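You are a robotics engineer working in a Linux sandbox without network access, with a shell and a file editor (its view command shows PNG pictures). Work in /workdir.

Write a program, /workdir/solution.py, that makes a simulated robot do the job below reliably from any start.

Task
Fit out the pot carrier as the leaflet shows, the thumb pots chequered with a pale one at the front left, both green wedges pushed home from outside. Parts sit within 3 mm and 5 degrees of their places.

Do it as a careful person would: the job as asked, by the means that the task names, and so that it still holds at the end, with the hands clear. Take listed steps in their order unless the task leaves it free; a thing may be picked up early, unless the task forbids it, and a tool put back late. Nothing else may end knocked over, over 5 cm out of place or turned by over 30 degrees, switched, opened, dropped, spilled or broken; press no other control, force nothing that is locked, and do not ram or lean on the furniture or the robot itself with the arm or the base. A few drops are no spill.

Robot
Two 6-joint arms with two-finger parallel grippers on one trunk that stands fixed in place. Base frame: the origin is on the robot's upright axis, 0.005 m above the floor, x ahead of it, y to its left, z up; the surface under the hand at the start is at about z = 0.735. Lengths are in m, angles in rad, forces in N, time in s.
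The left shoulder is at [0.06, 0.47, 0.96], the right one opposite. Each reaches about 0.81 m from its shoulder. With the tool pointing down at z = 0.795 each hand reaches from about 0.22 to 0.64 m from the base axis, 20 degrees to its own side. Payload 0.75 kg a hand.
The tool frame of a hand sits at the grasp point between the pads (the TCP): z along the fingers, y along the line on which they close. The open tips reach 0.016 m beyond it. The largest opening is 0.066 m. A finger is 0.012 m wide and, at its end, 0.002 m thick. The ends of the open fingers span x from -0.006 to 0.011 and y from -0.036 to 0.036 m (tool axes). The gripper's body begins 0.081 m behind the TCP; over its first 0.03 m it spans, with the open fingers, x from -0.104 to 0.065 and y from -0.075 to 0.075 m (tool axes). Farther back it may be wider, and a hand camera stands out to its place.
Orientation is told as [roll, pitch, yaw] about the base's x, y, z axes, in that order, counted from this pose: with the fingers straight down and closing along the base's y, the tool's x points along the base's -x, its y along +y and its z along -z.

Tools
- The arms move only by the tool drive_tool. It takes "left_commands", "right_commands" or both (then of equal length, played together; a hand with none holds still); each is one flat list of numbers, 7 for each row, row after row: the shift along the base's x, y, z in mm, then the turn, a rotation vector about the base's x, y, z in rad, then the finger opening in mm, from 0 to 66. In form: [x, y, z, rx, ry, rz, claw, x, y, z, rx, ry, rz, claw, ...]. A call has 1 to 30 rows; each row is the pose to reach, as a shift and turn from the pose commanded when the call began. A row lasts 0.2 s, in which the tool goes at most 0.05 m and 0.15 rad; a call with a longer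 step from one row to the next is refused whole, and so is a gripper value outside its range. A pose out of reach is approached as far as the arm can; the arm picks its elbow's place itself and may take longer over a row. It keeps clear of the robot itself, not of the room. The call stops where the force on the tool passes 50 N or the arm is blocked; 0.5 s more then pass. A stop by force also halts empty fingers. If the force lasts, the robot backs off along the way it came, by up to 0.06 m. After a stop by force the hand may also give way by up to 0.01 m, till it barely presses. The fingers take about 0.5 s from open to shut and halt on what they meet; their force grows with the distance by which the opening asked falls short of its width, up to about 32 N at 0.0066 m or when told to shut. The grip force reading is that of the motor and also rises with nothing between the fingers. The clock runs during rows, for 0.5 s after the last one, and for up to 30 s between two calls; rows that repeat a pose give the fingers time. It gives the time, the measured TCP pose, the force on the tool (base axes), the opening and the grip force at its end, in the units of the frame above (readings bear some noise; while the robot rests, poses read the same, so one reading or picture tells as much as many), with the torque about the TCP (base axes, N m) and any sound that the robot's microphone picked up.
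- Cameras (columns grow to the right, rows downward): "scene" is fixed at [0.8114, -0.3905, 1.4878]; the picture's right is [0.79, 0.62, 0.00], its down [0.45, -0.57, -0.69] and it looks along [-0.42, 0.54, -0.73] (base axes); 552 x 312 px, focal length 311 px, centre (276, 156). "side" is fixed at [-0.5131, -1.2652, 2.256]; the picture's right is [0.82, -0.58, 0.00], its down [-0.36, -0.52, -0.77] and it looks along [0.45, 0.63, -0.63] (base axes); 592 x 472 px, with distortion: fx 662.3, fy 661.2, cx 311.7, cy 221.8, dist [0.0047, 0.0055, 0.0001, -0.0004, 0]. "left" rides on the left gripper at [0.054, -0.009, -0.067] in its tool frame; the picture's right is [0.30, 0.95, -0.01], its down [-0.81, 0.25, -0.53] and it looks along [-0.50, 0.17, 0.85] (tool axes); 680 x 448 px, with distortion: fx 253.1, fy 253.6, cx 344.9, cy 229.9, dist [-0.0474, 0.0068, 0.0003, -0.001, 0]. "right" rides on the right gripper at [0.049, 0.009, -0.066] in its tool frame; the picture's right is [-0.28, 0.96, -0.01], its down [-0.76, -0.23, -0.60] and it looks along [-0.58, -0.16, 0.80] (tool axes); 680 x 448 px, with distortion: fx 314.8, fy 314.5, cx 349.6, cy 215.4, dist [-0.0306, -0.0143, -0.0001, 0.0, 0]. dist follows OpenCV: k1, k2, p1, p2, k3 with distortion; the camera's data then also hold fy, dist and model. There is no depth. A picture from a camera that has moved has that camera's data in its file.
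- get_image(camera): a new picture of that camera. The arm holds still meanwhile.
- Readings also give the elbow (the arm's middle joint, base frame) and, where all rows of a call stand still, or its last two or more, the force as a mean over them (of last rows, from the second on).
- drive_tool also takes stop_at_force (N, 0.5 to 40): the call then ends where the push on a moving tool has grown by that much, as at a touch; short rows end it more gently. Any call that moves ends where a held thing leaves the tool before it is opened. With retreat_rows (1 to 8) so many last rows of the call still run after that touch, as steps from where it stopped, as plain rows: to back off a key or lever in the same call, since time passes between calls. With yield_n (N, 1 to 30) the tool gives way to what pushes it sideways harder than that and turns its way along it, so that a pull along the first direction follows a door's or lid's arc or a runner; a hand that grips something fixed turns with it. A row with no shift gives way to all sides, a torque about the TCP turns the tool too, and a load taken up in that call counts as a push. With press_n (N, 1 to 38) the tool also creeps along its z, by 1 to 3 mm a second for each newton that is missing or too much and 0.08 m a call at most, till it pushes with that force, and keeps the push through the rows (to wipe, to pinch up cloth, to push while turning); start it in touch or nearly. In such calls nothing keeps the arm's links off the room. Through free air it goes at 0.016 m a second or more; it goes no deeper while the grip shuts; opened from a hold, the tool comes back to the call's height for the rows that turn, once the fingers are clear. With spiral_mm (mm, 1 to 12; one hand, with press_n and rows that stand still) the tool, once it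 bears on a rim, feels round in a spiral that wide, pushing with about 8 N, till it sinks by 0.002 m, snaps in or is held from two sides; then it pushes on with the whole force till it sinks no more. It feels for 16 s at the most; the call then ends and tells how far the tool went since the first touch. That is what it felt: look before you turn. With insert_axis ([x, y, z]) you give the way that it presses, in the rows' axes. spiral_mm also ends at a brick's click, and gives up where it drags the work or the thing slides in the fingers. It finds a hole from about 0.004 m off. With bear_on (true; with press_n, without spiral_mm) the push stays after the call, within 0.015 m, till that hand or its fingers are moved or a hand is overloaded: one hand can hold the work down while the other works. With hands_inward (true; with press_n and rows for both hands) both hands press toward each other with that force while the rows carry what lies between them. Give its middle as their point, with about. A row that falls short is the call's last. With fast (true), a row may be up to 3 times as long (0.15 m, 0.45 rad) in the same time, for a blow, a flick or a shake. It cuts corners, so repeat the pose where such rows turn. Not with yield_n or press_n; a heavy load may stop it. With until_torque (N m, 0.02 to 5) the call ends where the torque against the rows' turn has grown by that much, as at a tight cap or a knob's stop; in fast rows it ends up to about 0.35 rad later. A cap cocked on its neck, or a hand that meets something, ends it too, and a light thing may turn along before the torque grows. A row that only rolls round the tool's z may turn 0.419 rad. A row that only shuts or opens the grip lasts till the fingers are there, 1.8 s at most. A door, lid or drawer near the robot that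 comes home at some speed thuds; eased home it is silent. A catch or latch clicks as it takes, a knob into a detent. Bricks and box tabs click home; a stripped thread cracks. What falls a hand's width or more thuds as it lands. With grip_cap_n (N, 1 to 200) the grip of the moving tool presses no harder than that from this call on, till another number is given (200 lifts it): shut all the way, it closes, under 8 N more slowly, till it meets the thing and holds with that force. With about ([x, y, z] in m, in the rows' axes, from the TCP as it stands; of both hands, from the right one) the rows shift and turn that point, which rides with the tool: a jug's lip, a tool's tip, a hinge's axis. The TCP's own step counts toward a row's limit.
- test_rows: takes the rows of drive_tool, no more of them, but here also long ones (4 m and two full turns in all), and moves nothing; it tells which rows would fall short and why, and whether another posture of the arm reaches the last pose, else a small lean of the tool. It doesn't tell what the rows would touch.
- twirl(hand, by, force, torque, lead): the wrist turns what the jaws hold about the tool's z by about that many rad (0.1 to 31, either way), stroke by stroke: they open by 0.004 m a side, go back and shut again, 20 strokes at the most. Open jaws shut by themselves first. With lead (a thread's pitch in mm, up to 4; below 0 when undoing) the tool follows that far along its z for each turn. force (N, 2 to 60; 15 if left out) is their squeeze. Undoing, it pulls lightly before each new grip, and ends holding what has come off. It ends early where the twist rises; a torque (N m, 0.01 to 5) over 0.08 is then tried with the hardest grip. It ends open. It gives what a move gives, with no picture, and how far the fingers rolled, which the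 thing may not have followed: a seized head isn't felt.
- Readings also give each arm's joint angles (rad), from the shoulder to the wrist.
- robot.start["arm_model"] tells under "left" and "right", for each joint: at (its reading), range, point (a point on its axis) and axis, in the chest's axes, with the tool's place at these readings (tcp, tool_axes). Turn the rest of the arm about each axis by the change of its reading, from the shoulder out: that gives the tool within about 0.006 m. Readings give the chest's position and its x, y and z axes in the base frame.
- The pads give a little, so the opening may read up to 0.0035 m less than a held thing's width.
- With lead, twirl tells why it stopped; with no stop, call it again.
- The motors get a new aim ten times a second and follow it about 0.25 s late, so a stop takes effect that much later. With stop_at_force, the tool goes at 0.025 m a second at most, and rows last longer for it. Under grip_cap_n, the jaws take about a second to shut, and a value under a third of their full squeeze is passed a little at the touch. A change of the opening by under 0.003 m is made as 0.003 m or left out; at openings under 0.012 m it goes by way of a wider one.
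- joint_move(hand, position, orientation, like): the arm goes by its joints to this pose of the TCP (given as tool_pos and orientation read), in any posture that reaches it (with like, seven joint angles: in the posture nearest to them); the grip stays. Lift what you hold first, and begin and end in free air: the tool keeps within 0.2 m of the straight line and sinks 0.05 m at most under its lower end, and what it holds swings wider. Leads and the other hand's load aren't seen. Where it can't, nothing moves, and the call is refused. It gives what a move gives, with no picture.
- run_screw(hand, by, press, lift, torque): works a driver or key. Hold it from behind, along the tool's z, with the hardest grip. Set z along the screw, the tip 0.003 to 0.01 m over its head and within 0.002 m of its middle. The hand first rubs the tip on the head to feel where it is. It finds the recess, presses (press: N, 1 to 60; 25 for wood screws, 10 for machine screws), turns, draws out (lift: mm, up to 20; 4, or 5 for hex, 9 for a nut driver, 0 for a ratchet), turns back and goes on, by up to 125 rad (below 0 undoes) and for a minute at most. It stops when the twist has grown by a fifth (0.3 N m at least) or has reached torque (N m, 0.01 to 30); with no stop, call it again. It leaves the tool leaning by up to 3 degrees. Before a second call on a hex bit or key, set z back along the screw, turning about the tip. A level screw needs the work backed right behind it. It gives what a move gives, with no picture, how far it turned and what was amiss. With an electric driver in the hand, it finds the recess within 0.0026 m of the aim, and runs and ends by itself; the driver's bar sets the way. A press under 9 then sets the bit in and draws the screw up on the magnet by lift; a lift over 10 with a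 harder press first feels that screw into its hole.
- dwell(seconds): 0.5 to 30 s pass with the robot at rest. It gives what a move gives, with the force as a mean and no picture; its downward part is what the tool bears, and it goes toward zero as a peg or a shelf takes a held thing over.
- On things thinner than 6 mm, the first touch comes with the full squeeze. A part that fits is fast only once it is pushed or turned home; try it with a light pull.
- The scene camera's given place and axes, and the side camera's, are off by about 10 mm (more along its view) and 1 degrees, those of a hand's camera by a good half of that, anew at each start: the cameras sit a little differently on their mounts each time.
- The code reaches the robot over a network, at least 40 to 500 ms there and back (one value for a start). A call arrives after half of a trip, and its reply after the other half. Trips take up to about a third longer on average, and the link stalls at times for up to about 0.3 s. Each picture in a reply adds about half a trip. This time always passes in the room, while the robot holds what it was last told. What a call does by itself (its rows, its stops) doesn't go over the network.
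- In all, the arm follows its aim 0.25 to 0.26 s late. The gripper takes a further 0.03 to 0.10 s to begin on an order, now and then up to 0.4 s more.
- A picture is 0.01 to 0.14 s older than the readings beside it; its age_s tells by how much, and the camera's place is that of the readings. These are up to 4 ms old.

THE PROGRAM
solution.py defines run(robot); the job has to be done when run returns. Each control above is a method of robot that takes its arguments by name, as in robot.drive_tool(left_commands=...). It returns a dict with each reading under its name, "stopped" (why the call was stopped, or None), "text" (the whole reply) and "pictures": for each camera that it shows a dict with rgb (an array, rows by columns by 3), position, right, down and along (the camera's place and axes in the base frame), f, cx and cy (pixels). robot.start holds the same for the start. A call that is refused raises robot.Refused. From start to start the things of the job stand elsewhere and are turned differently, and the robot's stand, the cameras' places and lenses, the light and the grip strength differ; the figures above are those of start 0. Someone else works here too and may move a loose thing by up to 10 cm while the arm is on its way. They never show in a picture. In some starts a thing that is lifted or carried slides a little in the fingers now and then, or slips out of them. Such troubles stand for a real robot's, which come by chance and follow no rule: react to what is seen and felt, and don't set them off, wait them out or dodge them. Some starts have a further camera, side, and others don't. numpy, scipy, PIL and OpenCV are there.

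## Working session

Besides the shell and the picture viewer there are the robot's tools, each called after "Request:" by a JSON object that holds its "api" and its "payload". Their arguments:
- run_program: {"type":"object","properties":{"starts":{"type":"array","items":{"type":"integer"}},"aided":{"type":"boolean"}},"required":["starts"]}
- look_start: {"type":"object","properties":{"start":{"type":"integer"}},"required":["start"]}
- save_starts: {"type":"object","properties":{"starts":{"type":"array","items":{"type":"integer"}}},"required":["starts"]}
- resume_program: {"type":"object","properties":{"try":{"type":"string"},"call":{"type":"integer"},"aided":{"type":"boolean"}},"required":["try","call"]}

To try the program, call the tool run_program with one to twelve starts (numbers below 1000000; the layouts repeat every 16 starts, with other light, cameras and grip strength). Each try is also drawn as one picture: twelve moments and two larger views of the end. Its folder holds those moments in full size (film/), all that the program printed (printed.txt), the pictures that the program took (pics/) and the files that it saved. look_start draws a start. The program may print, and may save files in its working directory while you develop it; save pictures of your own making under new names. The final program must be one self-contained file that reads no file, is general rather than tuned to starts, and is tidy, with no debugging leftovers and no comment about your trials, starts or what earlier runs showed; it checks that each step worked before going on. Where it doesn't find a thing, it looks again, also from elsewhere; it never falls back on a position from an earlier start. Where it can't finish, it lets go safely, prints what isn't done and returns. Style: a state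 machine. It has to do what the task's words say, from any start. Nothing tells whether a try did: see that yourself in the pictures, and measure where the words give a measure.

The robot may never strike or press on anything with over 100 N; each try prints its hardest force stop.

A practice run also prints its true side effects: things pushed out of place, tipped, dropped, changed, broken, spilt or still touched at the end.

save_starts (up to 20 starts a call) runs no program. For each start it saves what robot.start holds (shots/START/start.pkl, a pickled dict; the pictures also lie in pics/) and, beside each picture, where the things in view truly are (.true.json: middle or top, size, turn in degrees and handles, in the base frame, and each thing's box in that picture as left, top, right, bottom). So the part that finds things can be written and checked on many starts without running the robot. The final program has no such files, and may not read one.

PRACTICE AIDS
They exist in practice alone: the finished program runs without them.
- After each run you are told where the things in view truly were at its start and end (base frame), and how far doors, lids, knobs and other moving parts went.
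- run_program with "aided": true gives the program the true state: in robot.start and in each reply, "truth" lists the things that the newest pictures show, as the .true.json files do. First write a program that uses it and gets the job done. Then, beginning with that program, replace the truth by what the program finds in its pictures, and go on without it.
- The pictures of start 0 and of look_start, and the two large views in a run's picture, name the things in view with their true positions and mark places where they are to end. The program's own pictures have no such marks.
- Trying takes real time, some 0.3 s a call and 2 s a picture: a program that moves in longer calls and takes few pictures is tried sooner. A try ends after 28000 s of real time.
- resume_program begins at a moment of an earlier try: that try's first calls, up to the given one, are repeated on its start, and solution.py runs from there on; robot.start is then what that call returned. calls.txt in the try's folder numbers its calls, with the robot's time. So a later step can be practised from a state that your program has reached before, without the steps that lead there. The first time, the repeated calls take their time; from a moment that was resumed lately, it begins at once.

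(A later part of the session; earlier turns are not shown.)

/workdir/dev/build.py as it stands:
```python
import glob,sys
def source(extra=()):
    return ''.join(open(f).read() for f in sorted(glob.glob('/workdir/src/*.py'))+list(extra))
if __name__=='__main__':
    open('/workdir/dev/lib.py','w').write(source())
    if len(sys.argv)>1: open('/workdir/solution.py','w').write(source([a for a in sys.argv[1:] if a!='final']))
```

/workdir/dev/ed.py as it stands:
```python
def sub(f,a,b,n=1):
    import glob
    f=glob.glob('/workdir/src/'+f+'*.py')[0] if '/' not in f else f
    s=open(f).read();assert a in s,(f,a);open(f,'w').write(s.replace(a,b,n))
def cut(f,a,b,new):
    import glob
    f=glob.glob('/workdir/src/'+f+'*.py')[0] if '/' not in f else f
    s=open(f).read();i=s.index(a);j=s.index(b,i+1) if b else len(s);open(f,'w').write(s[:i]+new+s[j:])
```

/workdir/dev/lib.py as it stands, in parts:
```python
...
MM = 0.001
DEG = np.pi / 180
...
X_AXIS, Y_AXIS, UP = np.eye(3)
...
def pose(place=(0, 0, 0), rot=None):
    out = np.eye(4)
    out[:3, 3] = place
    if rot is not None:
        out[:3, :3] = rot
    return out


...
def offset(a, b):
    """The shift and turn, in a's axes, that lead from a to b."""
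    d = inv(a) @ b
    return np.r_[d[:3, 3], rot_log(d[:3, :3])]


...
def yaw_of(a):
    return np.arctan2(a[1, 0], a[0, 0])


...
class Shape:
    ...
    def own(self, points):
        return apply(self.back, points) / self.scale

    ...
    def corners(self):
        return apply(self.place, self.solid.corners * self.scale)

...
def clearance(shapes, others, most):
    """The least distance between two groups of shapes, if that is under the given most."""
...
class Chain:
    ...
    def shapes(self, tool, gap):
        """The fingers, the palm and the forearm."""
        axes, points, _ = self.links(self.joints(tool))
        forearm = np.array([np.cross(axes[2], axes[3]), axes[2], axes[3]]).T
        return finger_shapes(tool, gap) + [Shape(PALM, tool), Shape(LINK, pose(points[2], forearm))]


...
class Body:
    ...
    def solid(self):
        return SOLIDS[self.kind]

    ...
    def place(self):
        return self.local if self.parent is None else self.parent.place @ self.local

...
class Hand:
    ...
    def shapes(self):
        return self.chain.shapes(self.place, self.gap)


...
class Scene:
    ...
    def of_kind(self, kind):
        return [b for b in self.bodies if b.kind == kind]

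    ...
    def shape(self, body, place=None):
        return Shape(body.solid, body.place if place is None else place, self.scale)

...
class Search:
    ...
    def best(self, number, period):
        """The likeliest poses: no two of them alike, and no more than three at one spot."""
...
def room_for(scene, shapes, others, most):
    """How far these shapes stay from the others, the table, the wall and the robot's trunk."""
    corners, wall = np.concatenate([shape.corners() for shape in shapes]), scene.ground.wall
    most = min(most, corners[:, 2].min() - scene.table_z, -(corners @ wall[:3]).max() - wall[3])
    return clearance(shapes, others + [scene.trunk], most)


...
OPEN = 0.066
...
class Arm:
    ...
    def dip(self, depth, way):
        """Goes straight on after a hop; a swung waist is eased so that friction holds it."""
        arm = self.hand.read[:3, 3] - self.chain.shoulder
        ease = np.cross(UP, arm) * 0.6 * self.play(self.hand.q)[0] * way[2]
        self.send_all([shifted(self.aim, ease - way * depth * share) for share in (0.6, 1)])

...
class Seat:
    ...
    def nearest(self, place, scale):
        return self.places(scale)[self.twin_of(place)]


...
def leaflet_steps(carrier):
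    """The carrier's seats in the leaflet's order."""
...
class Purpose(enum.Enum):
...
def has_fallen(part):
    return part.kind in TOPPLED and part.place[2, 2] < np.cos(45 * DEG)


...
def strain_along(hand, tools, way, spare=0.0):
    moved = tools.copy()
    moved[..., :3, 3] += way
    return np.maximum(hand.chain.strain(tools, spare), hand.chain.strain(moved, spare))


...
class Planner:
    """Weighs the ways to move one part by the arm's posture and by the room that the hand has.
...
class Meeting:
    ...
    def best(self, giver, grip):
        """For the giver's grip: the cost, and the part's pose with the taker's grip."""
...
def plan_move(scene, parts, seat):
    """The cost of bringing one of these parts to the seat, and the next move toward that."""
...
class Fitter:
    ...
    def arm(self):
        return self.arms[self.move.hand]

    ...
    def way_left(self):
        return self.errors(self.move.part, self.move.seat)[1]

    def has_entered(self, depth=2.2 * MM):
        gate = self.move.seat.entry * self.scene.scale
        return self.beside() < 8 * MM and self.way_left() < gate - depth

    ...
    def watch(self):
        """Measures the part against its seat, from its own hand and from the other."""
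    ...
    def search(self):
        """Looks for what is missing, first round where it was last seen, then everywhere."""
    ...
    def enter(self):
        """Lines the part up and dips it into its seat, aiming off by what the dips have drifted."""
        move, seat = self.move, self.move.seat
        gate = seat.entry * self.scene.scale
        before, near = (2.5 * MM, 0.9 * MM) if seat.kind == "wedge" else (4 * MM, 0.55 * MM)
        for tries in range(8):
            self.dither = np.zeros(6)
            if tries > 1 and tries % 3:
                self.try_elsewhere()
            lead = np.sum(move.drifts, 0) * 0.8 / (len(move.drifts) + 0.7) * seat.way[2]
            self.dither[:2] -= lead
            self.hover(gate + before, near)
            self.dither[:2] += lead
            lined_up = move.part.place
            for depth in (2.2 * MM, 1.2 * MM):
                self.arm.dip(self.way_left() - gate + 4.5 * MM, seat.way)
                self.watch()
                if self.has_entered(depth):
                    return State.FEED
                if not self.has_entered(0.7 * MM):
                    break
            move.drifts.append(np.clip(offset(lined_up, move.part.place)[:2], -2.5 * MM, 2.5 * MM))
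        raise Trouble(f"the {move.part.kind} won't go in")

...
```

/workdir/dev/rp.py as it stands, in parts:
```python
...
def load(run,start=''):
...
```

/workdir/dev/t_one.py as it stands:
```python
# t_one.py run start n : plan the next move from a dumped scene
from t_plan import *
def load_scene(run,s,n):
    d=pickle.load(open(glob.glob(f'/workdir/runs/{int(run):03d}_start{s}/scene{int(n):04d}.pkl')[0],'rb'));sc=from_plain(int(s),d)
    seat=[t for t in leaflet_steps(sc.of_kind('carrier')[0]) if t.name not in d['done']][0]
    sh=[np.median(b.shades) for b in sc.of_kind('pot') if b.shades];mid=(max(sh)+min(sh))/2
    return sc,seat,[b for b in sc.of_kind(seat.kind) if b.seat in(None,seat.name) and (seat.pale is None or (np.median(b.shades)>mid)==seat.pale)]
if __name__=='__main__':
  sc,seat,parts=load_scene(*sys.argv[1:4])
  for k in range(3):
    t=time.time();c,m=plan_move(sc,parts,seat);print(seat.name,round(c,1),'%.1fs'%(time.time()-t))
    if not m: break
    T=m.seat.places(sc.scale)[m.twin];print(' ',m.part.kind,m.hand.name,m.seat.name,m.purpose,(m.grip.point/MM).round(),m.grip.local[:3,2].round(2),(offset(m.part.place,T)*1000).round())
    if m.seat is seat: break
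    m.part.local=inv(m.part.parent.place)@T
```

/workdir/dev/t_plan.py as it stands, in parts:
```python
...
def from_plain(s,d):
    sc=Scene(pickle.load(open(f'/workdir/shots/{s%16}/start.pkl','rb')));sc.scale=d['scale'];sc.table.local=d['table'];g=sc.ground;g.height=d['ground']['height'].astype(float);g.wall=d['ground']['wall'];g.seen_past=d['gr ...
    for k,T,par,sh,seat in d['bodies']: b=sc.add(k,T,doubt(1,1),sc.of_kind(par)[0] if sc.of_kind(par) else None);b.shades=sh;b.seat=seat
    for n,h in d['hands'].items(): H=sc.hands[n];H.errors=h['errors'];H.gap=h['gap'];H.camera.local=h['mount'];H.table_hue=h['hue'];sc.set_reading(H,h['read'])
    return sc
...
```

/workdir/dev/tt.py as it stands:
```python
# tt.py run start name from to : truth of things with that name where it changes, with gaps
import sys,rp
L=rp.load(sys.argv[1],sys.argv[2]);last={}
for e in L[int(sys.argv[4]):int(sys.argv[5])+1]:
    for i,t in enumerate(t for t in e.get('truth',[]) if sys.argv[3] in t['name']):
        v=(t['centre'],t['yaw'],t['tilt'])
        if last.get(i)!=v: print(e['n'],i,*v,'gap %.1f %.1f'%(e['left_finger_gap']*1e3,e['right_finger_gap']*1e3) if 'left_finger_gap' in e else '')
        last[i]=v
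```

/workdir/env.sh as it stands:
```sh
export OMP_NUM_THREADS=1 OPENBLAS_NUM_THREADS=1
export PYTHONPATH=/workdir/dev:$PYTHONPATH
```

```bash
cd /workdir; cp -r src dev/src_run023; ls runs/023_start94 | grep -v scene; ls runs/023_start94/film; ls dev/*.py | tr '\n' ' '; cat runs/023_start94/printed.txt | head; tail -3 runs/023_start94/calls.txt | cut -c1-200; awk '/PICK sign/{f=1} /PICK pale/{f=0} f' runs/023_start94/trace.txt | cut -c1-170 | grep -v moved | sed 's/cal[0-9/,r]* //; s/gap.*//' | head -70
```

```text
calls.txt
film
film.png
log.pkl
pics
printed.txt
snaps.pkl
solution.py
trace.txt
00_0s.png
01_43s.png
02_117s.png
03_181s.png
04_251s.png
05_350s.png
06_538s.png
07_738s.png
08_911s.png
09_1066s.png
10_1312s.png
11_1465s.png
dev/alltruth.py dev/base0.py dev/bias.py dev/build.py dev/car1.py dev/car2.py dev/car3.py dev/drift.py dev/drift2.py dev/dry.py dev/e1.py dev/ed.py dev/ent.py dev/feeds.py dev/fing1.py dev/fing2.py dev/fing3.py dev/fv.py dev/grip1.py dev/grip2.py dev/hooks.py dev/hopsd.py dev/jv.py dev/kin1.py dev/ld.py dev/lib.py dev/mfit.py dev/mont.py dev/ov.py dev/parts1.py dev/plot.py dev/pot1.py dev/pot2.py dev/rec.py dev/rel.py dev/replay.py dev/rp.py dev/skip.py dev/slack.py dev/slides.py dev/sol_018.py dev/t_best.py dev/t_car.py dev/t_ekf.py dev/t_face.py dev/t_fall.py dev/t_fall2.py dev/t_find.py dev/t_fing.py dev/t_force.py dev/t_fric.py dev/t_grip.py dev/t_grip2.py dev/t_grip3.py dev/t_ik.py dev/t_ik2.py dev/t_ik3.py dev/t_mask.py dev/t_met.py dev/t_met2.py dev/t_miss.py dev/t_one.py dev/t_ov.py dev/t_plan.py dev/t_play.py dev/t_scenes.py dev/t_shade.py dev/t_show.py dev/t_sign.py dev/t_sign2.py dev/t_stand.py dev/t_sup.py dev/t_wall.py dev/t_way.py dev/t_x.py dev/t_y.py dev/top.py dev/tr.py dev/tt.py dev/tv.py dev/v4.py dev/why.py dev/x_body.py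 dev/x_creep.py dev/x_dip.py dev/x_drop.py dev/x_hop.py dev/x_survey.py feed: the sign won't go in
feed: the sign won't go in
grip: the pot has moved
The pot carrier is fitted out.
calls 969 wall 1617 robot 1422 cpu 163
967 1459.6 s get_image
968 1461.1 s drive_tool
969 1465.0 s drive_tool
241 PICK sign -> sign left at [0.27  0.49  0.746] x 0 tilt 20 slack 0 open 30 cpu 53
247   look l si!55/224 tool[43.2 3.2 -127.2 | 1.6 -2.7 -0.6]
249   look l st!58/111 si88/120 tool[8.2 22.8 -90.1 | -9.4 -19.0 108.2]
250 GRIP cpu 54
251   look l st95/156 si75/364 tool[9.2 4.9 -25.2 | -0.8 -1.7 -0.1]
253   look l st90/177 si74/364 tool[9.2 1.8 -21.2 | -0.2 -0.4 0.1]
255   look l st81/228 si74/280 tool[0.4 -1.4 -0.3 | -0.2 -0.2 0.2]
257   look l st71/232 si69/366 tool[0.0 1.0 0.2 | -0.4 0.2 -0.2]
258 LIFT cpu 54
260   look l si78/164 [348.5 117.0 34.6 | 0.7 -1.1 -6.7] in[-0.1 -0.0 0.1 | 0.0 -1.0 -0.1] 
260 CARRY cpu 55
263   look l ca87/420 si97/164 [1.2 0.8 157.3 | -2.2 -1.4 -1.6] in[-0.2 0.1 0.7 | 0.0 -0.9 0.0] 
267   look l sil94/164,r90/149 [-0.3 0.4 44.9 | -0.3 0.7 -0.5] in[-0.1 0.1 0.9 | -0.1 -0.2 -0.0] 
267 ENTER cpu 55
274   look l sir81/148,l72/156 [0.0 -1.9 31.0 | -0.2 1.3 -0.0] in[-1.6 0.2 2.4 | 0.0 1.1 0.0] 
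279   look l sil93/163,r94/149 [0.1 0.3 36.9 | 0.3 -1.3 -0.1] in[-0.1 0.2 1.1 | -0.2 0.0 -0.1] 
282   look l sil92/164,r91/145 [1.0 0.6 30.3 | 0.4 -1.4 -0.1] in[-0.1 0.2 1.3 | -0.1 0.3 -0.2] 
288   look l sil96/131,r96/150 [0.3 -1.1 35.3 | 0.3 0.6 -0.0] in[-0.0 0.2 0.8 | -0.3 1.1 -0.3] 
291   look l sir84/143,l91/164 [0.7 -1.1 29.4 | 0.3 1.0 -0.1] in[-0.4 0.3 2.2 | -0.2 1.6 -0.2] 
294   look l sil92/164,r82/137 [0.3 -0.4 28.9 | 0.3 0.8 -0.2] in[-0.4 0.3 2.3 | -0.1 1.4 -0.2] 
294 FEED cpu 58
297   look l sil90/161,r85/138 [0.3 -0.2 29.2 | 0.3 -0.1 -0.1] in[-0.4 0.3 2.3 | -0.0 1.3 -0.2] 
300   look l sil93/159,r82/147 [0.3 -1.0 30.1 | -0.1 -0.3 -0.5] in[-0.4 0.4 2.5 | 0.0 1.2 -0.2] 
303   look l sil93/154,r85/136 [1.5 -0.2 29.1 | 0.2 -0.4 -0.5] in[-0.4 0.4 2.4 | 0.0 1.2 -0.2] 
306   look l sil93/154,r83/138 [0.5 -0.3 29.6 | -0.1 -0.1 0.0] in[-0.3 0.4 2.4 | 0.1 1.2 -0.2] 
309   look l sil91/155,r85/136 [1.1 -0.3 29.1 | 0.1 -0.2 0.4] in[-0.3 0.4 2.3 | 0.1 1.4 -0.2] 
312   look l sil95/121,r93/148 [2.3 0.0 33.6 | 0.4 -0.4 0.0] in[0.1 0.4 0.7 | -0.0 1.5 -0.3] 
315   look l sil90/128,r85/137 [1.0 -0.7 29.1 | 0.3 0.3 0.0] in[-0.3 0.4 2.1 | 0.0 2.1 -0.3] 
318   look l sil92/157,r86/137 [1.0 -0.6 29.3 | 0.3 0.1 -0.2] in[-0.3 0.4 2.1 | 0.1 2.3 -0.2] 
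321   look l sil92/153,r82/140 [1.5 -0.8 30.1 | -0.0 0.0 -0.9] in[-0.2 0.4 2.2 | 0.1 2.4 -0.2] 
324   look l sil94/152,r79/137 [2.5 -0.5 29.1 | 0.2 -0.1 -0.9] in[-0.2 0.4 2.1 | 0.1 2.5 -0.1] 
327   look l sil95/153,r80/151 [1.8 -2.7 31.2 | -0.1 0.0 0.1] in[-0.3 0.4 2.3 | 0.1 2.7 -0.1] 
327 TROUBLE the sign won't go in
327 RECOVER cpu 61
331   look l ca86/420 si91/150 [4.7 -1.9 172.5 | -0.5 -0.1 0.5] in[-0.3 0.5 2.4 | 0.1 2.7 -0.1] 
331 CARRY cpu 62
333   look l ca86/420 si93/158 [-0.4 -0.6 172.5 | -0.2 0.3 -0.0] in[0.6 0.5 3.0 | 0.1 3.1 -0.1] 
337   look l sil93/154,r91/148 [-1.4 -1.4 51.5 | 0.5 -0.8 -0.4] in[0.0 0.4 1.0 | -0.1 2.4 -0.1] 
337 ENTER cpu 62
344   look l sil96/121,r90/146 [-1.7 -0.1 33.2 | -0.1 0.2 -0.3] in[0.1 0.4 0.8 | -0.3 2.7 -0.2] 
349   look l sil93/166,r84/146 [0.1 -0.6 33.0 | 0.3 -0.2 -0.2] in[0.0 0.4 0.9 | -0.5 2.7 -0.3] 
352   look l sil92/164,r93/139 [0.9 0.1 29.6 | 0.4 -0.6 -0.3] in[-0.0 0.4 1.2 | -0.4 2.6 -0.2] 
355   look l sil92/164,r91/134 [0.8 0.7 29.5 | 0.5 -0.7 -0.5] in[-0.1 0.4 1.4 | -0.4 2.6 -0.2] 
358   look l sil94/129,r94/146 [0.2 -0.6 34.8 | 0.3 -0.1 0.0] in[0.0 0.4 0.9 | -0.5 2.3 -0.3] 
361   look l sil95/131,r96/147 [-0.2 -0.1 35.5 | 0.1 -0.2 -0.0] in[0.1 0.4 0.9 | -0.7 2.4 -0.3] 
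364   look l sil91/164,r94/142 [0.6 0.6 29.7 | 0.2 -0.5 -0.1] in[-0.0 0.4 1.2 | -0.7 2.2 -0.3] 
367   look l sil91/165,r87/134 [-0.2 1.1 28.6 | 0.4 -0.9 -0.1] in[-0.1 0.4 1.2 | -0.7 1.8 -0.3] 
367 FEED cpu 65
370   look l sil93/136,r97/130 [1.0 3.0 28.1 | 0.8 -3.8 -0.1] in[0.2 0.4 0.8 | -0.8 -1.1 -0.3] 
373   look l sil93/167,r77/146 [1.1 -0.8 31.6 | -0.0 -0.8 0.3] in[0.1 0.4 0.9 | -0.7 -1.3 -0.2] 
376   look l sil94/167,r94/131 [1.9 1.1 29.1 | 0.6 -1.0 0.2] in[0.2 0.4 0.9 | -0.8 -1.6 -0.3] 
379   look l sil94/168,r96/131 [2.2 1.2 29.3 | 0.5 -1.0 0.2] in[0.2 0.4 0.9 | -0.8 -1.7 -0.3] 
382   look l sir80/147,l94/155 [1.2 -1.5 30.9 | -0.2 0.1 -0.7] in[-0.2 0.5 2.2 | -0.8 -1.5 -0.2] 
385   look l sil92/157,r81/135 [2.5 -0.6 28.7 | 0.1 -0.3 -0.8] in[-0.1 0.5 2.1 | -0.8 -1.5 -0.2] 
388   look l sil92/155,r78/131 [2.9 -0.4 28.3 | 0.6 -0.4 -0.9] in[-0.1 0.5 2.1 | -0.8 -1.4 -0.2] 
391   look l sil97/155,r75/137 [1.7 -1.8 29.8 | 0.0 -0.1 0.0] in[-0.1 0.6 2.2 | -0.8 -1.2 -0.2] 
394   look l sil94/154,r76/132 [2.6 -1.0 28.4 | 0.3 -0.3 0.0] in[-0.0 0.6 2.1 | -0.8 -1.1 -0.2] 
397   look l sil95/154,r75/135 [1.5 -2.2 29.1 | -0.1 -0.1 0.6] in[-0.1 0.6 2.3 | -0.8 -1.0 -0.2] 
400   look l sil94/154,r71/134 [2.4 -0.8 28.2 | 0.3 -0.2 0.7] in[-0.1 0.6 2.3 | -0.8 -1.0 -0.2] 
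403   look l sil96/154,r94/145 [3.4 0.8 32.7 | 0.3 -0.3 0.2] in[0.4 0.6 0.3 | -0.9 -0.8 -0.4] 
403 TROUBLE the sign won't go in
403 RECOVER cpu 69
407   look l ca86/420 si89/169 [6.6 0.1 169.8 | 2.2 -2.6 0.2] in[0.4 0.6 0.6 | -0.9 -0.8 -0.3] 
407 CARRY cpu 69
407 NOTE aside
409   look l si72/154 [-0.0 0.5 183.1 | 0.2 0.1 -0.7] in[-0.0 0.6 2.2 | -0.9 -0.3 -0.3] 
413   look l stl98/75,r70/73 sil81/125,r82/88 [1.8 -1.5 36.9 | 0.1 -0.1 -0.9] in[0.2 0.5 1.7 | -0.9 0.6 -0.2] 
413 ENTER cpu 69
420   look l stl97/87,r75/58 sil80/167,r79/89 [0.6 -0.7 15.7 | 0.1 -0.5 -0.4] in[0.1 0.4 1.7 | -0.9 0.4 -0.1] 
423   look l stl97/86,r73/59 sil79/168,r85/89 [-0.3 -0.0 15.3 | -0.0 -0.4 -0.1] in[0.1 0.4 1.6 | -0.8 0.2 -0.0] 
```

View /workdir/runs/023_start94/film.png

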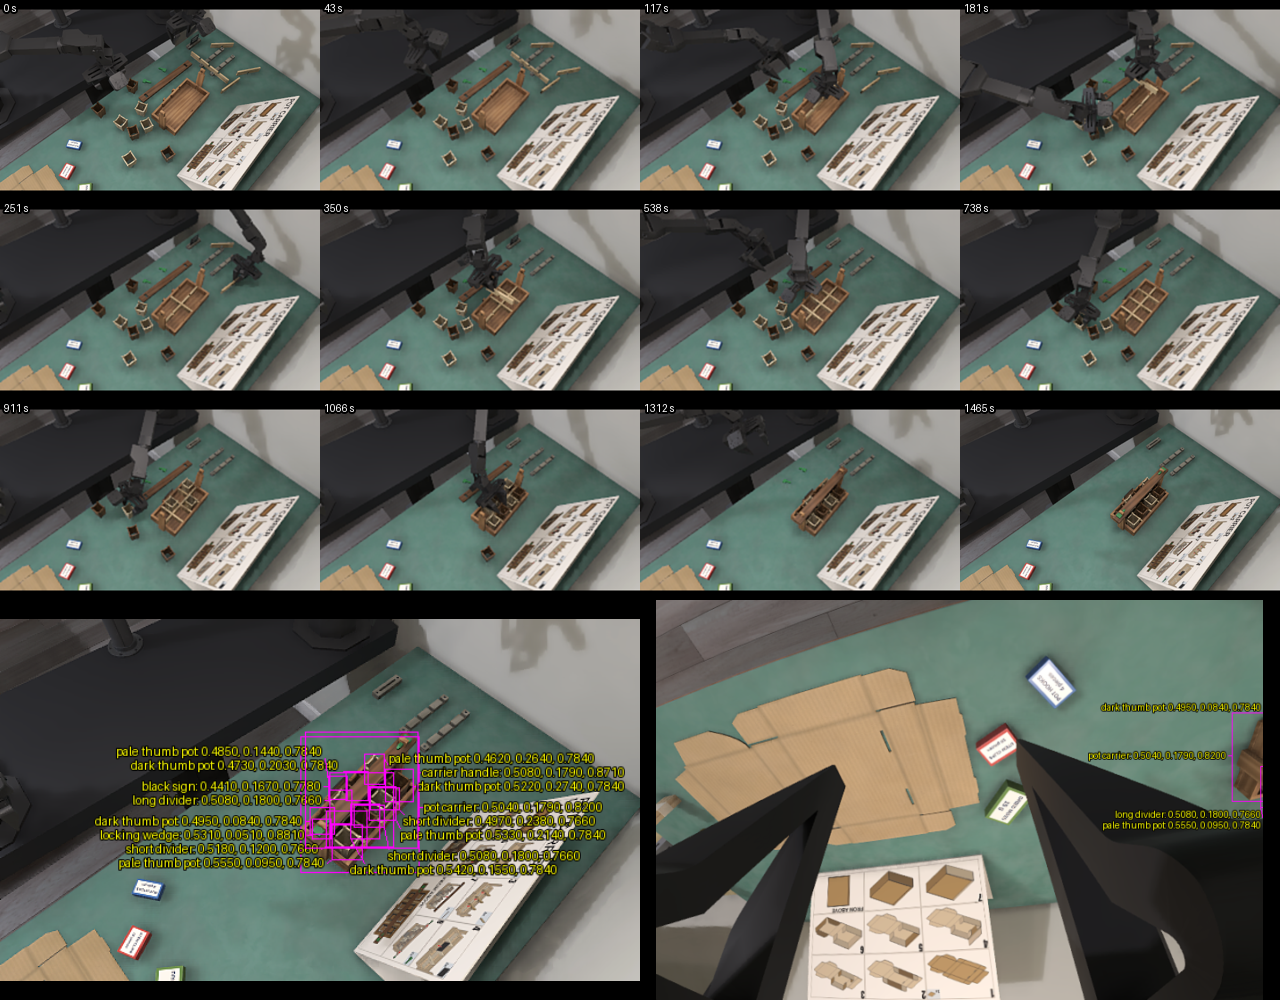

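```bash
cd /workdir/dev && . ../env.sh && cat > feed2.py <<'E'
import re,glob,sys,pickle,numpy as np
for f in sorted(sum([glob.glob(f'/workdir/runs/{int(r):03d}_*/trace.txt') for r in sys.argv[1:]],[])):
    L=open(f).read().split('\n');sc=pickle.load(open(sorted(glob.glob(f[:-9]+'scene*.pkl'))[-1],'rb'))['scale']
    for i,l in enumerate(L):
        w=l.split()
        if len(w)>1 and w[1]=='FEED':
            m=re.search(r' (lo|sh|si)[lr!0-9][^ ]* \[([^|]*)\|',L[i-1][12:])
            if m:
                z=float(m[2].split()[2]);d=31.5*sc-z
                nxt=next(x.split()[1] for x in L[i+1:] if x.split()[1].isupper())
                if d<3 or nxt!='RELEASE': print(f.split('/')[-2],w[0],m[1],'%.1f'%d,nxt)
E
python3 feed2.py 22 23
cat > score.py <<'E'
# score.py run : last truth of each thing in an aided run, in the carrier's frame (mm, deg)
import sys,glob,rp,numpy as np,pickle
def score(T):
    g=lambda n:[t for t in T if n in t['name']]
    C=g('pot carrier')[0];P=np.array([t['centre'] for t in g('thumb pot')])*1000
    a=np.radians(C['yaw']);R=np.array([[np.cos(a),-np.sin(a),0],[np.sin(a),np.cos(a),0],[0,0,1]])
    s=(g('handle')[0]['centre'][2]-g('long divider')[0]['centre'][2])*1000/(130.7-22.55)
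    o=np.array(C['centre'])*1000-R@(0,-4.75*s,78.25*s);out=[];cheq=True
    homes={'long divider':[(0,0,22.55)],'short divider':[(x,0,22.55) for x in(-62,0,62)],'sign':[(0,-70.25,35.7)],'handle':[(0,0,130.7)],'wedge':[(x,0,141) for x in(-133.5,133.5)],
      'pale':[((c-1.5)*62,-31 if c%2==0 else 31,41.6) for c in range(4)],'dark':[((c-1.5)*62,31 if c%2==0 else -31,41.6) for c in range(4)]}
    for n,H in homes.items():
        d=[min(np.linalg.norm((np.array(t['centre'])*1000-o)@R-np.array(h)*s) for h in H) for t in g(n)]
        y=[max(abs((t['yaw']-C['yaw']+90*(n!='short divider'))%180-90),min(t.get('tilt',0),180-t.get('tilt',0))) for t in g(n)]
        out.append('%s %.1f/%.0f'%(n[:2],max(d),max(y)))
    return ' '.join(out)
if __name__=='__main__':
  for d in sorted(glob.glob(f'/workdir/runs/{int(sys.argv[1]):03d}_*')):
    s=d.split('start')[1];L=rp.load(sys.argv[1],s)
    T=next(e['truth'] for e in L[::-1] if len(e.get('truth',[]))>=16)
    print(s,score(T))
E
python3 score.py 22; python3 score.py 23
```

```text
022_start80 365 si 2.7 RELEASE
023_start89 123 sh 2.5 RELEASE
023_start90 52 lo 2.9 RELEASE
023_start94 294 si 1.8 TROUBLE
023_start94 367 si 2.1 TROUBLE
023_start95 288 sh 3.0 RELEASE
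80 lo 1.3/0 sh 1.3/0 si 1.8/0 ha 0.6/1 we 2.0/0 pa 2.2/1 da 2.2/1
81 lo 0.7/0 sh 1.4/1 si 2.2/1 ha 1.0/0 we 2.4/0 pa 1.7/1 da 2.6/1
82 lo 1.1/1 sh 1.4/1 si 0.8/1 ha 0.6/0 we 1.4/0 pa 1.6/1 da 1.6/0
83 lo 0.6/0 sh 1.3/0 si 1.0/0 ha 0.4/0 we 1.7/0 pa 1.6/0 da 1.8/0
84 lo 1.3/0 sh 1.4/0 si 1.7/0 ha 1.1/0 we 1.4/0 pa 2.3/1 da 2.1/1
85 lo 64.0/0 sh 340.5/90 si 326.7/3 ha 130.8/4 we 211.1/7 pa 420.7/28 da 352.4/25
86 lo 61.5/0 sh 79.2/0 si 375.3/90 ha 166.2/29 we 230.3/49 pa 371.1/25 da 368.3/72
87 lo 0.7/0 sh 1.1/0 si 0.6/0 ha 1.1/0 we 1.5/0 pa 2.4/1 da 2.2/1
88 lo 1.6/0 sh 1.9/0 si 1.3/0 ha 1.6/0 we 2.3/0 pa 1.4/1 da 2.0/1
89 lo 1.3/0 sh 1.8/0 si 2.1/0 ha 1.3/1 we 2.2/0 pa 1.9/1 da 1.6/1
90 lo 0.8/0 sh 2.2/0 si 0.5/0 ha 1.0/0 we 2.5/1 pa 2.9/0 da 1.5/1
91 lo 1.0/0 sh 1.3/0 si 1.4/0 ha 0.5/0 we 1.1/0 pa 1.8/0 da 1.3/0
92 lo 0.7/0 sh 1.7/0 si 0.7/0 ha 1.1/0 we 0.7/0 pa 1.6/1 da 1.8/1
93 lo 0.4/0 sh 0.9/0 si 0.9/0 ha 1.0/0 we 2.4/0 pa 1.5/0 da 0.9/0
94 lo 0.6/0 sh 1.5/1 si 1.2/0 ha 1.0/1 we 1.2/1 pa 1.6/1 da 1.8/1
95 lo 0.6/0 sh 1.6/1 si 0.3/1 ha 1.3/0 we 0.9/0 pa 2.8/3 da 2.1/1
```

```bash
cd /workdir/dev && . ../env.sh && cat > own.py <<'E'
# own.py run : the program's own last estimates
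from t_plan import *
for r in sys.argv[1:]:
 for d in sorted(glob.glob(f'/workdir/runs/{int(r):03d}_*')):
    s=int(d.split('start')[1]);D=pickle.load(open(sorted(glob.glob(d+'/scene*.pkl'))[-1],'rb'));sc=from_plain(s,D);o={};w=''
    for seat in leaflet_steps(sc.of_kind('carrier')[0]):
        for b in sc.bodies:
            if b.seat==seat.name:
                m=pose(b.solid.middle*sc.scale);e=offset(seat.nearest(b.place,sc.scale)@m,b.place@m)
                o.setdefault(b.kind[:2],[]).append((np.linalg.norm(e[:3])/MM,np.linalg.norm(e[3:])/DEG))
                if b.kind=='wedge': w+=' [%.1f %.1f %.1f]'%tuple(e[:3]/MM)
    print(s,' '.join('%s %.1f/%.1f'%(k,*np.max(v,0)) for k,v in o.items()),w)
E
python3 own.py 22 23
```

```text
80 lo 0.6/1.6 sh 0.8/0.7 si 0.7/0.4 po 1.3/1.5 ha 0.2/0.3 we 0.7/0.9  [-0.5 0.4 0.3] [-0.3 0.4 0.2]
81 lo 1.0/0.4 sh 1.2/0.8 si 0.5/0.7 po 1.8/1.6 ha 0.6/0.9 we 1.7/1.1  [-1.6 -0.7 0.0] [-0.4 -0.9 -0.2]
82 lo 0.8/0.8 sh 1.5/2.3 si 0.3/0.3 po 1.5/0.9 ha 0.7/1.9 we 1.9/2.3  [-1.8 0.1 -0.4] [-0.5 0.1 0.4]
83 lo 0.6/0.4 sh 1.0/0.7 si 1.5/0.7 po 1.5/1.0 ha 0.9/0.3 we 0.7/0.7  [-0.3 0.4 0.2] [-0.5 0.1 0.4]
84 lo 0.3/0.1 sh 0.7/0.8 si 0.8/0.5 po 2.0/1.1 ha 0.7/0.4 we 1.3/0.6  [-1.2 0.0 0.4] [-0.4 0.7 0.3]
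85 lo 0.7/0.2 sh 0.9/0.2 
86 lo 0.6/0.3 sh 0.7/0.4 
87 lo 0.4/0.4 sh 1.1/2.1 si 0.8/0.6 po 1.3/1.3 ha 0.6/0.4 we 1.4/0.9  [-1.3 0.4 0.4] [-0.3 0.3 0.2]
88 lo 0.8/0.7 sh 1.0/0.7 si 0.8/0.9 po 1.8/1.7 ha 0.5/0.5 we 0.9/0.8  [-0.6 -0.5 0.3] [-0.6 -0.5 0.4]
89 lo 0.6/0.2 sh 0.9/1.2 si 0.8/0.4 po 1.5/1.2 ha 0.8/0.3 we 0.8/1.1  [-0.4 0.3 0.2] [-0.4 -0.7 0.2]
90 lo 0.4/0.1 sh 0.6/1.2 si 0.7/0.2 po 1.8/1.0 ha 0.8/0.5 we 0.8/0.6  [-0.5 0.6 0.3] [-0.4 -0.5 0.4]
91 lo 0.7/0.2 sh 1.2/0.4 si 1.2/1.0 po 1.6/0.9 ha 0.5/0.4 we 0.8/2.3  [-0.6 0.2 0.2] [-0.2 0.8 0.0]
92 lo 0.7/0.8 sh 1.0/0.4 si 1.3/0.5 po 1.1/0.9 ha 0.8/0.2 we 1.2/1.0  [-0.9 -0.1 0.3] [-1.0 -0.5 0.3]
93 lo 1.3/0.8 sh 0.8/0.6 si 2.1/0.9 po 1.6/0.9 ha 0.7/0.6 we 1.8/1.1  [-0.8 0.1 0.5] [-1.7 0.5 0.1]
94 lo 0.9/0.4 sh 0.7/0.5 si 0.9/0.5 po 1.7/1.5 ha 0.7/0.6 we 0.9/1.8  [-0.4 -0.5 0.6] [-0.4 0.5 0.2]
95 lo 0.3/0.5 sh 0.9/0.9 si 1.2/0.3 po 1.9/3.7 ha 0.8/0.2 we 0.9/1.2  [-0.7 0.3 0.4] [-0.7 -0.2 0.1]
```

```bash
cd /workdir && . env.sh && python3 - <<'E'
import sys; sys.path.insert(0,'dev')
from ed import *
sub('i_','''            for depth in (2.2 * MM, 1.2 * MM):
                self.arm.dip(self.way_left() - gate + 4.5 * MM, seat.way)
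                self.watch()
                if self.has_entered(depth):
''','''            for _ in range(2):
                self.arm.dip(self.way_left() - gate + 4.5 * MM, seat.way)
                self.watch()
                if self.has_entered():
''')
sub('/workdir/dev/score.py','''    a=np.radians(C['yaw']);''','''    a=np.radians(C['yaw']+da);''')
sub('/workdir/dev/score.py','def score(T):','def score(T,da=0,dx=0,dy=0,ds=0):\n    tot=0')
sub('/workdir/dev/score.py','(130.7-22.55)','(130.7-22.55)+ds')
sub('/workdir/dev/score.py',"o=np.array(C['centre'])*1000","o=np.array((dx,dy,0))+np.array(C['centre'])*1000")
sub('/workdir/dev/score.py',"        out.append(","        tot+=np.sum(np.square(d));out.append(")
sub('/workdir/dev/score.py',"return ' '.join(out)","return tot,' '.join(out)\nimport itertools\ndef best(T): return min(score(T,*v) for v in itertools.product((-.45,-.2,0,.2,.45),(-.4,0,.4),(-.4,0,.4),(-.007,0,.007)))[1]")
sub('/workdir/dev/score.py',"print(s,score(T))","print(s,best(T))")
E
cd dev; python3 score.py 23; cd ..; grep -B12 -A12 "TROUBLE the right arm was stopped" runs/023_start88/trace.txt | cut -c1-170
```

```text
88 lo 1.4/0 sh 1.5/0 si 1.2/0 ha 1.4/0 we 1.9/0 pa 1.3/1 da 1.7/1
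89 lo 0.7/0 sh 1.0/0 si 1.4/0 ha 1.1/1 we 0.8/0 pa 1.5/1 da 1.5/1
90 lo 1.0/0 sh 1.6/0 si 0.2/0 ha 1.1/0 we 1.3/1 pa 2.3/0 da 1.9/1
91 lo 0.6/0 sh 0.8/0 si 1.0/0 ha 0.6/0 we 0.6/0 pa 1.5/0 da 1.0/0
92 lo 0.3/0 sh 1.3/0 si 0.5/0 ha 1.3/0 we 1.8/0 pa 1.2/1 da 1.2/1
93 lo 0.7/0 sh 0.7/0 si 0.7/0 ha 0.6/0 we 1.1/0 pa 1.1/0 da 0.9/0
94 lo 0.8/0 sh 1.3/1 si 0.6/0 ha 0.5/1 we 0.5/1 pa 1.3/1 da 1.4/1
95 lo 0.5/0 sh 1.2/1 si 0.9/1 ha 1.2/0 we 1.4/0 pa 2.2/3 da 2.0/1
606 PICK dark pot 4 at the front -> table right at [ 0.626 -0.069  0.741] x 0 tilt 30 slack 0 open 65 cpu 118
610   look r  tool[-62.6 3.4 -107.6 | -1.9 -6.9 -0.4]
613   look r po94/420 tool[4.8 -7.0 -92.8 | -5.3 8.6 54.2]
614 GRIP cpu 118
615   look r po89/420 tool[-8.9 -2.1 -22.9 | -0.5 0.8 0.1]
617   look r po80/420 tool[0.2 -0.0 0.7 | -0.1 0.2 -0.1]
618 LIFT cpu 118
620   look r po78/420 [-7.7 -305.8 42.0 | 0.1 -0.2 25.7] in[-0.9 0.0 -2.0 | -0.0 0.2 0.1] gap 37.9
620 CARRY cpu 118
622   look r ca94/288 po79/420 [7.7 -3.2 192.2 | -1.3 -0.8 -0.3] in[-0.9 0.0 -2.0 | -0.0 0.3 0.1] gap 37.9 car 473.7 151.2 -102.3
624   look r po!3/420 [-2.7 0.2 19.0 | -0.8 -0.1 -0.2] in[-0.9 0.0 -2.0 | -0.0 0.3 0.1] gap 40.2
624 SET_DOWN cpu 119
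625 TROUBLE the right arm was stopped
625 RECOVER cpu 119
627 TROUBLE the pot is not in the fingers
627 RECOVER cpu 119
627 CHOOSE cpu 119
627 SEARCH cpu 119
629   look r 
631   look r 
633   look r 
636   look r 
636 CHOOSE cpu 126
636 PICK dark pot 4 at the front -> dark pot 4 at the front right at [ 0.32  -0.063  0.758] x 0 tilt 90 slack 0 open 60 cpu 129
638   look r po85/142 tool[7.7 -2.0 -164.1 | 0.0 -0.5 0.1]
```

```bash
cd /workdir/dev && . ../env.sh && python3 tt.py 023 88 "dark" 616 630; python3 - <<'E'
import rp
L=rp.load('023','88')
for e in L[619:628]:
    if e['call']=='drive_tool': print(e['n'],e['time'],e['stopped'],e['right_tool_pos'],e['right_finger_gap'],e['right_finger_force'],e['text'][-200:].replace('\n',' ') if e['stopped'] else '')
E
python3 -c "
import cv2,numpy as np,glob
F=[glob.glob('/workdir/runs/023_start88/pics/*%d_right.png'%n) for n in (620,622,624)]
print(F)"; ls ../runs/023_start88/pics | head -3; cat rp.py
```

```text
616 0 [0.627, -0.067, 0.776] -65.0 0 gap 49.4 64.2
616 1 [0.451, 0.188, 0.783] -103.0 0 gap 49.4 64.2
616 2 [0.523, 0.236, 0.783] 78.0 0 gap 49.4 64.2
616 3 [0.499, 0.116, 0.783] -102.0 0 gap 49.4 64.2
619 0 [0.627, -0.065, 0.817] -64.0 0 gap 49.4 37.9
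621 0 [0.324, -0.051, 0.967] -90.0 2 gap 49.4 37.9
622 0 [0.325, -0.051, 0.967] -90.0 2 
623 0 [0.306, -0.061, 0.778] -90.0 38 gap 49.4 40.2
624 0 [0.288, -0.061, 0.761] -90.0 85 
619 1253.2 None [0.6243, -0.0668, 0.842] 0.0379 30.4 
621 1259.5 None [0.3187, -0.051, 0.9901] 0.0379 31.3 
623 1262.6 None [0.3156, -0.0602, 0.8167] 0.0402 0.0 
625 1264.7 stopped in row 1 (right hand): the held thing left the tool; the commanded pose is now the measured one [0.3149, -0.0612, 0.8157] 0.0 22.8 ition: [0.0001, -0.0001, 0.9599] chest axes: [[1.0, 0.0, 0.0], [0.0, 1.0, 0.0], [0.0, 0.0, 1.0]] stopped in row 1 (right hand): the held thing left the tool; the commanded pose is now the measured one
626 1266.0 None [0.3169, -0.0552, 0.8214] 0.0 22.9 
627 1268.3 None [0.3203, -0.0485, 0.975] 0.0 23.0 
[['/workdir/runs/023_start88/pics/620_right.png'], [], []]
000_left.json
000_left.png
000_right.json
import pickle,glob,cv2,os
def load(run,start=''):
    d=glob.glob(f'/workdir/runs/{int(run):03d}_start{start if start!="" else "*"}')[0];f=open(d+'/log.pkl','rb');L=[]
    while True:
        try: L.append(pickle.load(f))
        except Exception: break
    fs=sorted(glob.glob(d+'/pics/*.png'),key=lambda f:int(os.path.basename(f).split('_')[0]))
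    L[0]['files']={c:f'{d}/pics/000_{c}.png' for c in L[0]['pictures']};fs=[f for f in fs if not os.path.basename(f).startswith('000_')]
    for e,f in zip([e for e in L if e['call']=='get_image'],fs): e['files']={e['kw']['camera']:f}
    L[0]['start']=int(d.split('start')[-1].split('_')[0]);L[0]['dir']=d
    return L
def full(e):
    return {**e,'pictures':{c:{**p,'rgb':cv2.imread(e['files'][c])[:,:,::-1].copy()} for c,p in e['pictures'].items()}}
```

```bash
cd /workdir && . env.sh && python3 dev/build.py && cd dev && cat > t_x.py <<'E'
from t_one import *
run,s,n=sys.argv[1:4]
d=pickle.load(open(glob.glob(f'/workdir/runs/{int(run):03d}_start{s}/scene{int(n):04d}.pkl')[0],'rb'));sc=from_plain(int(s),d)
seat=[t for t in leaflet_steps(sc.of_kind('carrier')[0]) if t.name not in d['done'] and t.kind==sys.argv[4]][0]
for p in sc.of_kind(seat.kind):
  if p.seat is None and (has_fallen(p) or p.kind!='pot'):
    o='%s %s %s %s'%(s,p.kind,p.place[:3,3].round(3),p.place[2,:3].round(2))+' yaw %.0f'%(yaw_of(p.place)/DEG)
    t=time.time();c,m=plan_move(sc,[p],seat);print(o,round(c,1),m and (m.part.kind,m.hand.name,m.purpose.name),'%.0fs'%(time.time()-t),'picks',len(Planner(sc,p,(),Purpose.HAND_OVER if has_fallen(p) else Purpose.CARRY).picks),'wall',sc.ground.wall.round(2))
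E
(python3 t_x.py 21 68 47 "long divider"; python3 t_x.py 21 73 66 "long divider"; python3 t_x.py 21 75 80 "long divider") & (python3 t_x.py 21 68 400 pot; python3 t_x.py 21 73 644 pot); wait
```

```text
68 pot [ 0.767 -0.044  0.751] [ 0.11  0.98 -0.14] yaw -104 inf None 9s picks 0 wall [ 0.06  1.    0.   -0.67]
68 long divider [0.583 0.564 0.738] [-0.01  1.    0.06] yaw 178 inf None 17s picks 0 wall [ 0.06  1.    0.   -0.67]
73 pot [ 0.373 -0.063  0.756] [-0.05  0.99  0.09] yaw 138 inf None 17s picks 0 wall [ 0.09  1.    0.   -0.66]
73 long divider [0.629 0.357 0.745] [-0.    0.99 -0.1 ] yaw -132 inf None 33s picks 0 wall [ 0.09  1.    0.   -0.66]
75 long divider [ 0.44  -0.22   0.749] [0. 0. 1.] yaw -0 inf None 48s picks 94 wall [-0.11  0.99  0.   -0.66]
```

```bash
cd /workdir/dev && . ../env.sh && cat > t_y.py <<'E'
from t_one import *
import cv2,collections
ims=[]
for run,s,n,kind in [(21,68,47,'long divider'),(21,73,66,'long divider'),(21,75,80,'long divider'),(21,68,400,'pot'),(21,73,644,'pot')]:
    d=pickle.load(open(glob.glob(f'/workdir/runs/{int(run):03d}_start{s}/scene{int(n):04d}.pkl')[0],'rb'));sc=from_plain(int(s),d)
    g=sc.ground;im=cv2.resize(np.uint8(255-np.clip(g.height*800,0,200)),None,fx=4,fy=4,interpolation=cv2.INTER_NEAREST);im=cv2.cvtColor(im,cv2.COLOR_GRAY2BGR)
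    p=[p for p in sc.of_kind(kind) if p.seat is None and (has_fallen(p) or p.kind!='pot')][0]
    for b in sc.bodies:
        c=sc.shape(b).corners();c=np.int32(((c[:,:2]-g.CORNER)/g.CELL*4+2)[:,::-1]);cv2.polylines(im,[cv2.convexHull(c)],True,(0,0,255) if b is p else (255,0,0))
    ims.append(im[40:370,110:530][::-1,::-1])
    if has_fallen(p):
        P=Planner(sc,p,(),Purpose.HAND_OVER);why=collections.Counter()
        for hand,grip in P.holds:
            tool=grip.tool(p.place,0);gap=min(OPEN,grip.width+.0076)
            sh=hand.chain.shapes(tool,gap);own=[sc.shape(p)]
            w='reach' if strain_along(hand,tool,UP*.01)==np.inf else 'body' if room_for(sc,sh[2:],P.others+own,.025)<.005 else 'own' if clearance(sh[:2],own,.003)<.003 else 'fing' if clearance(sh[:2],P.others,.007)<.0005 else 'table' if min(x.corners()[:,2].min() for x in sh[:2])<sc.table_z else 'ok'
            why[w]+=1
        print(s,kind,round(p.place[2,3]-sc.table_z,4),dict(why))
ims.append(ims[0]*0)
cv2.imwrite('/workdir/v/a.png',np.vstack([np.hstack(ims[:3]),np.hstack(ims[3:])]))
E
python3 t_y.py
```

```text
68 long divider 0.0022 {'reach': 164, 'body': 52}
73 long divider 0.005 {'body': 26, 'table': 41, 'reach': 138, 'fing': 11}
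68 pot 0.0134 {'reach': 48}
73 pot 0.015 {'reach': 34, 'fing': 11, 'body': 3}
```

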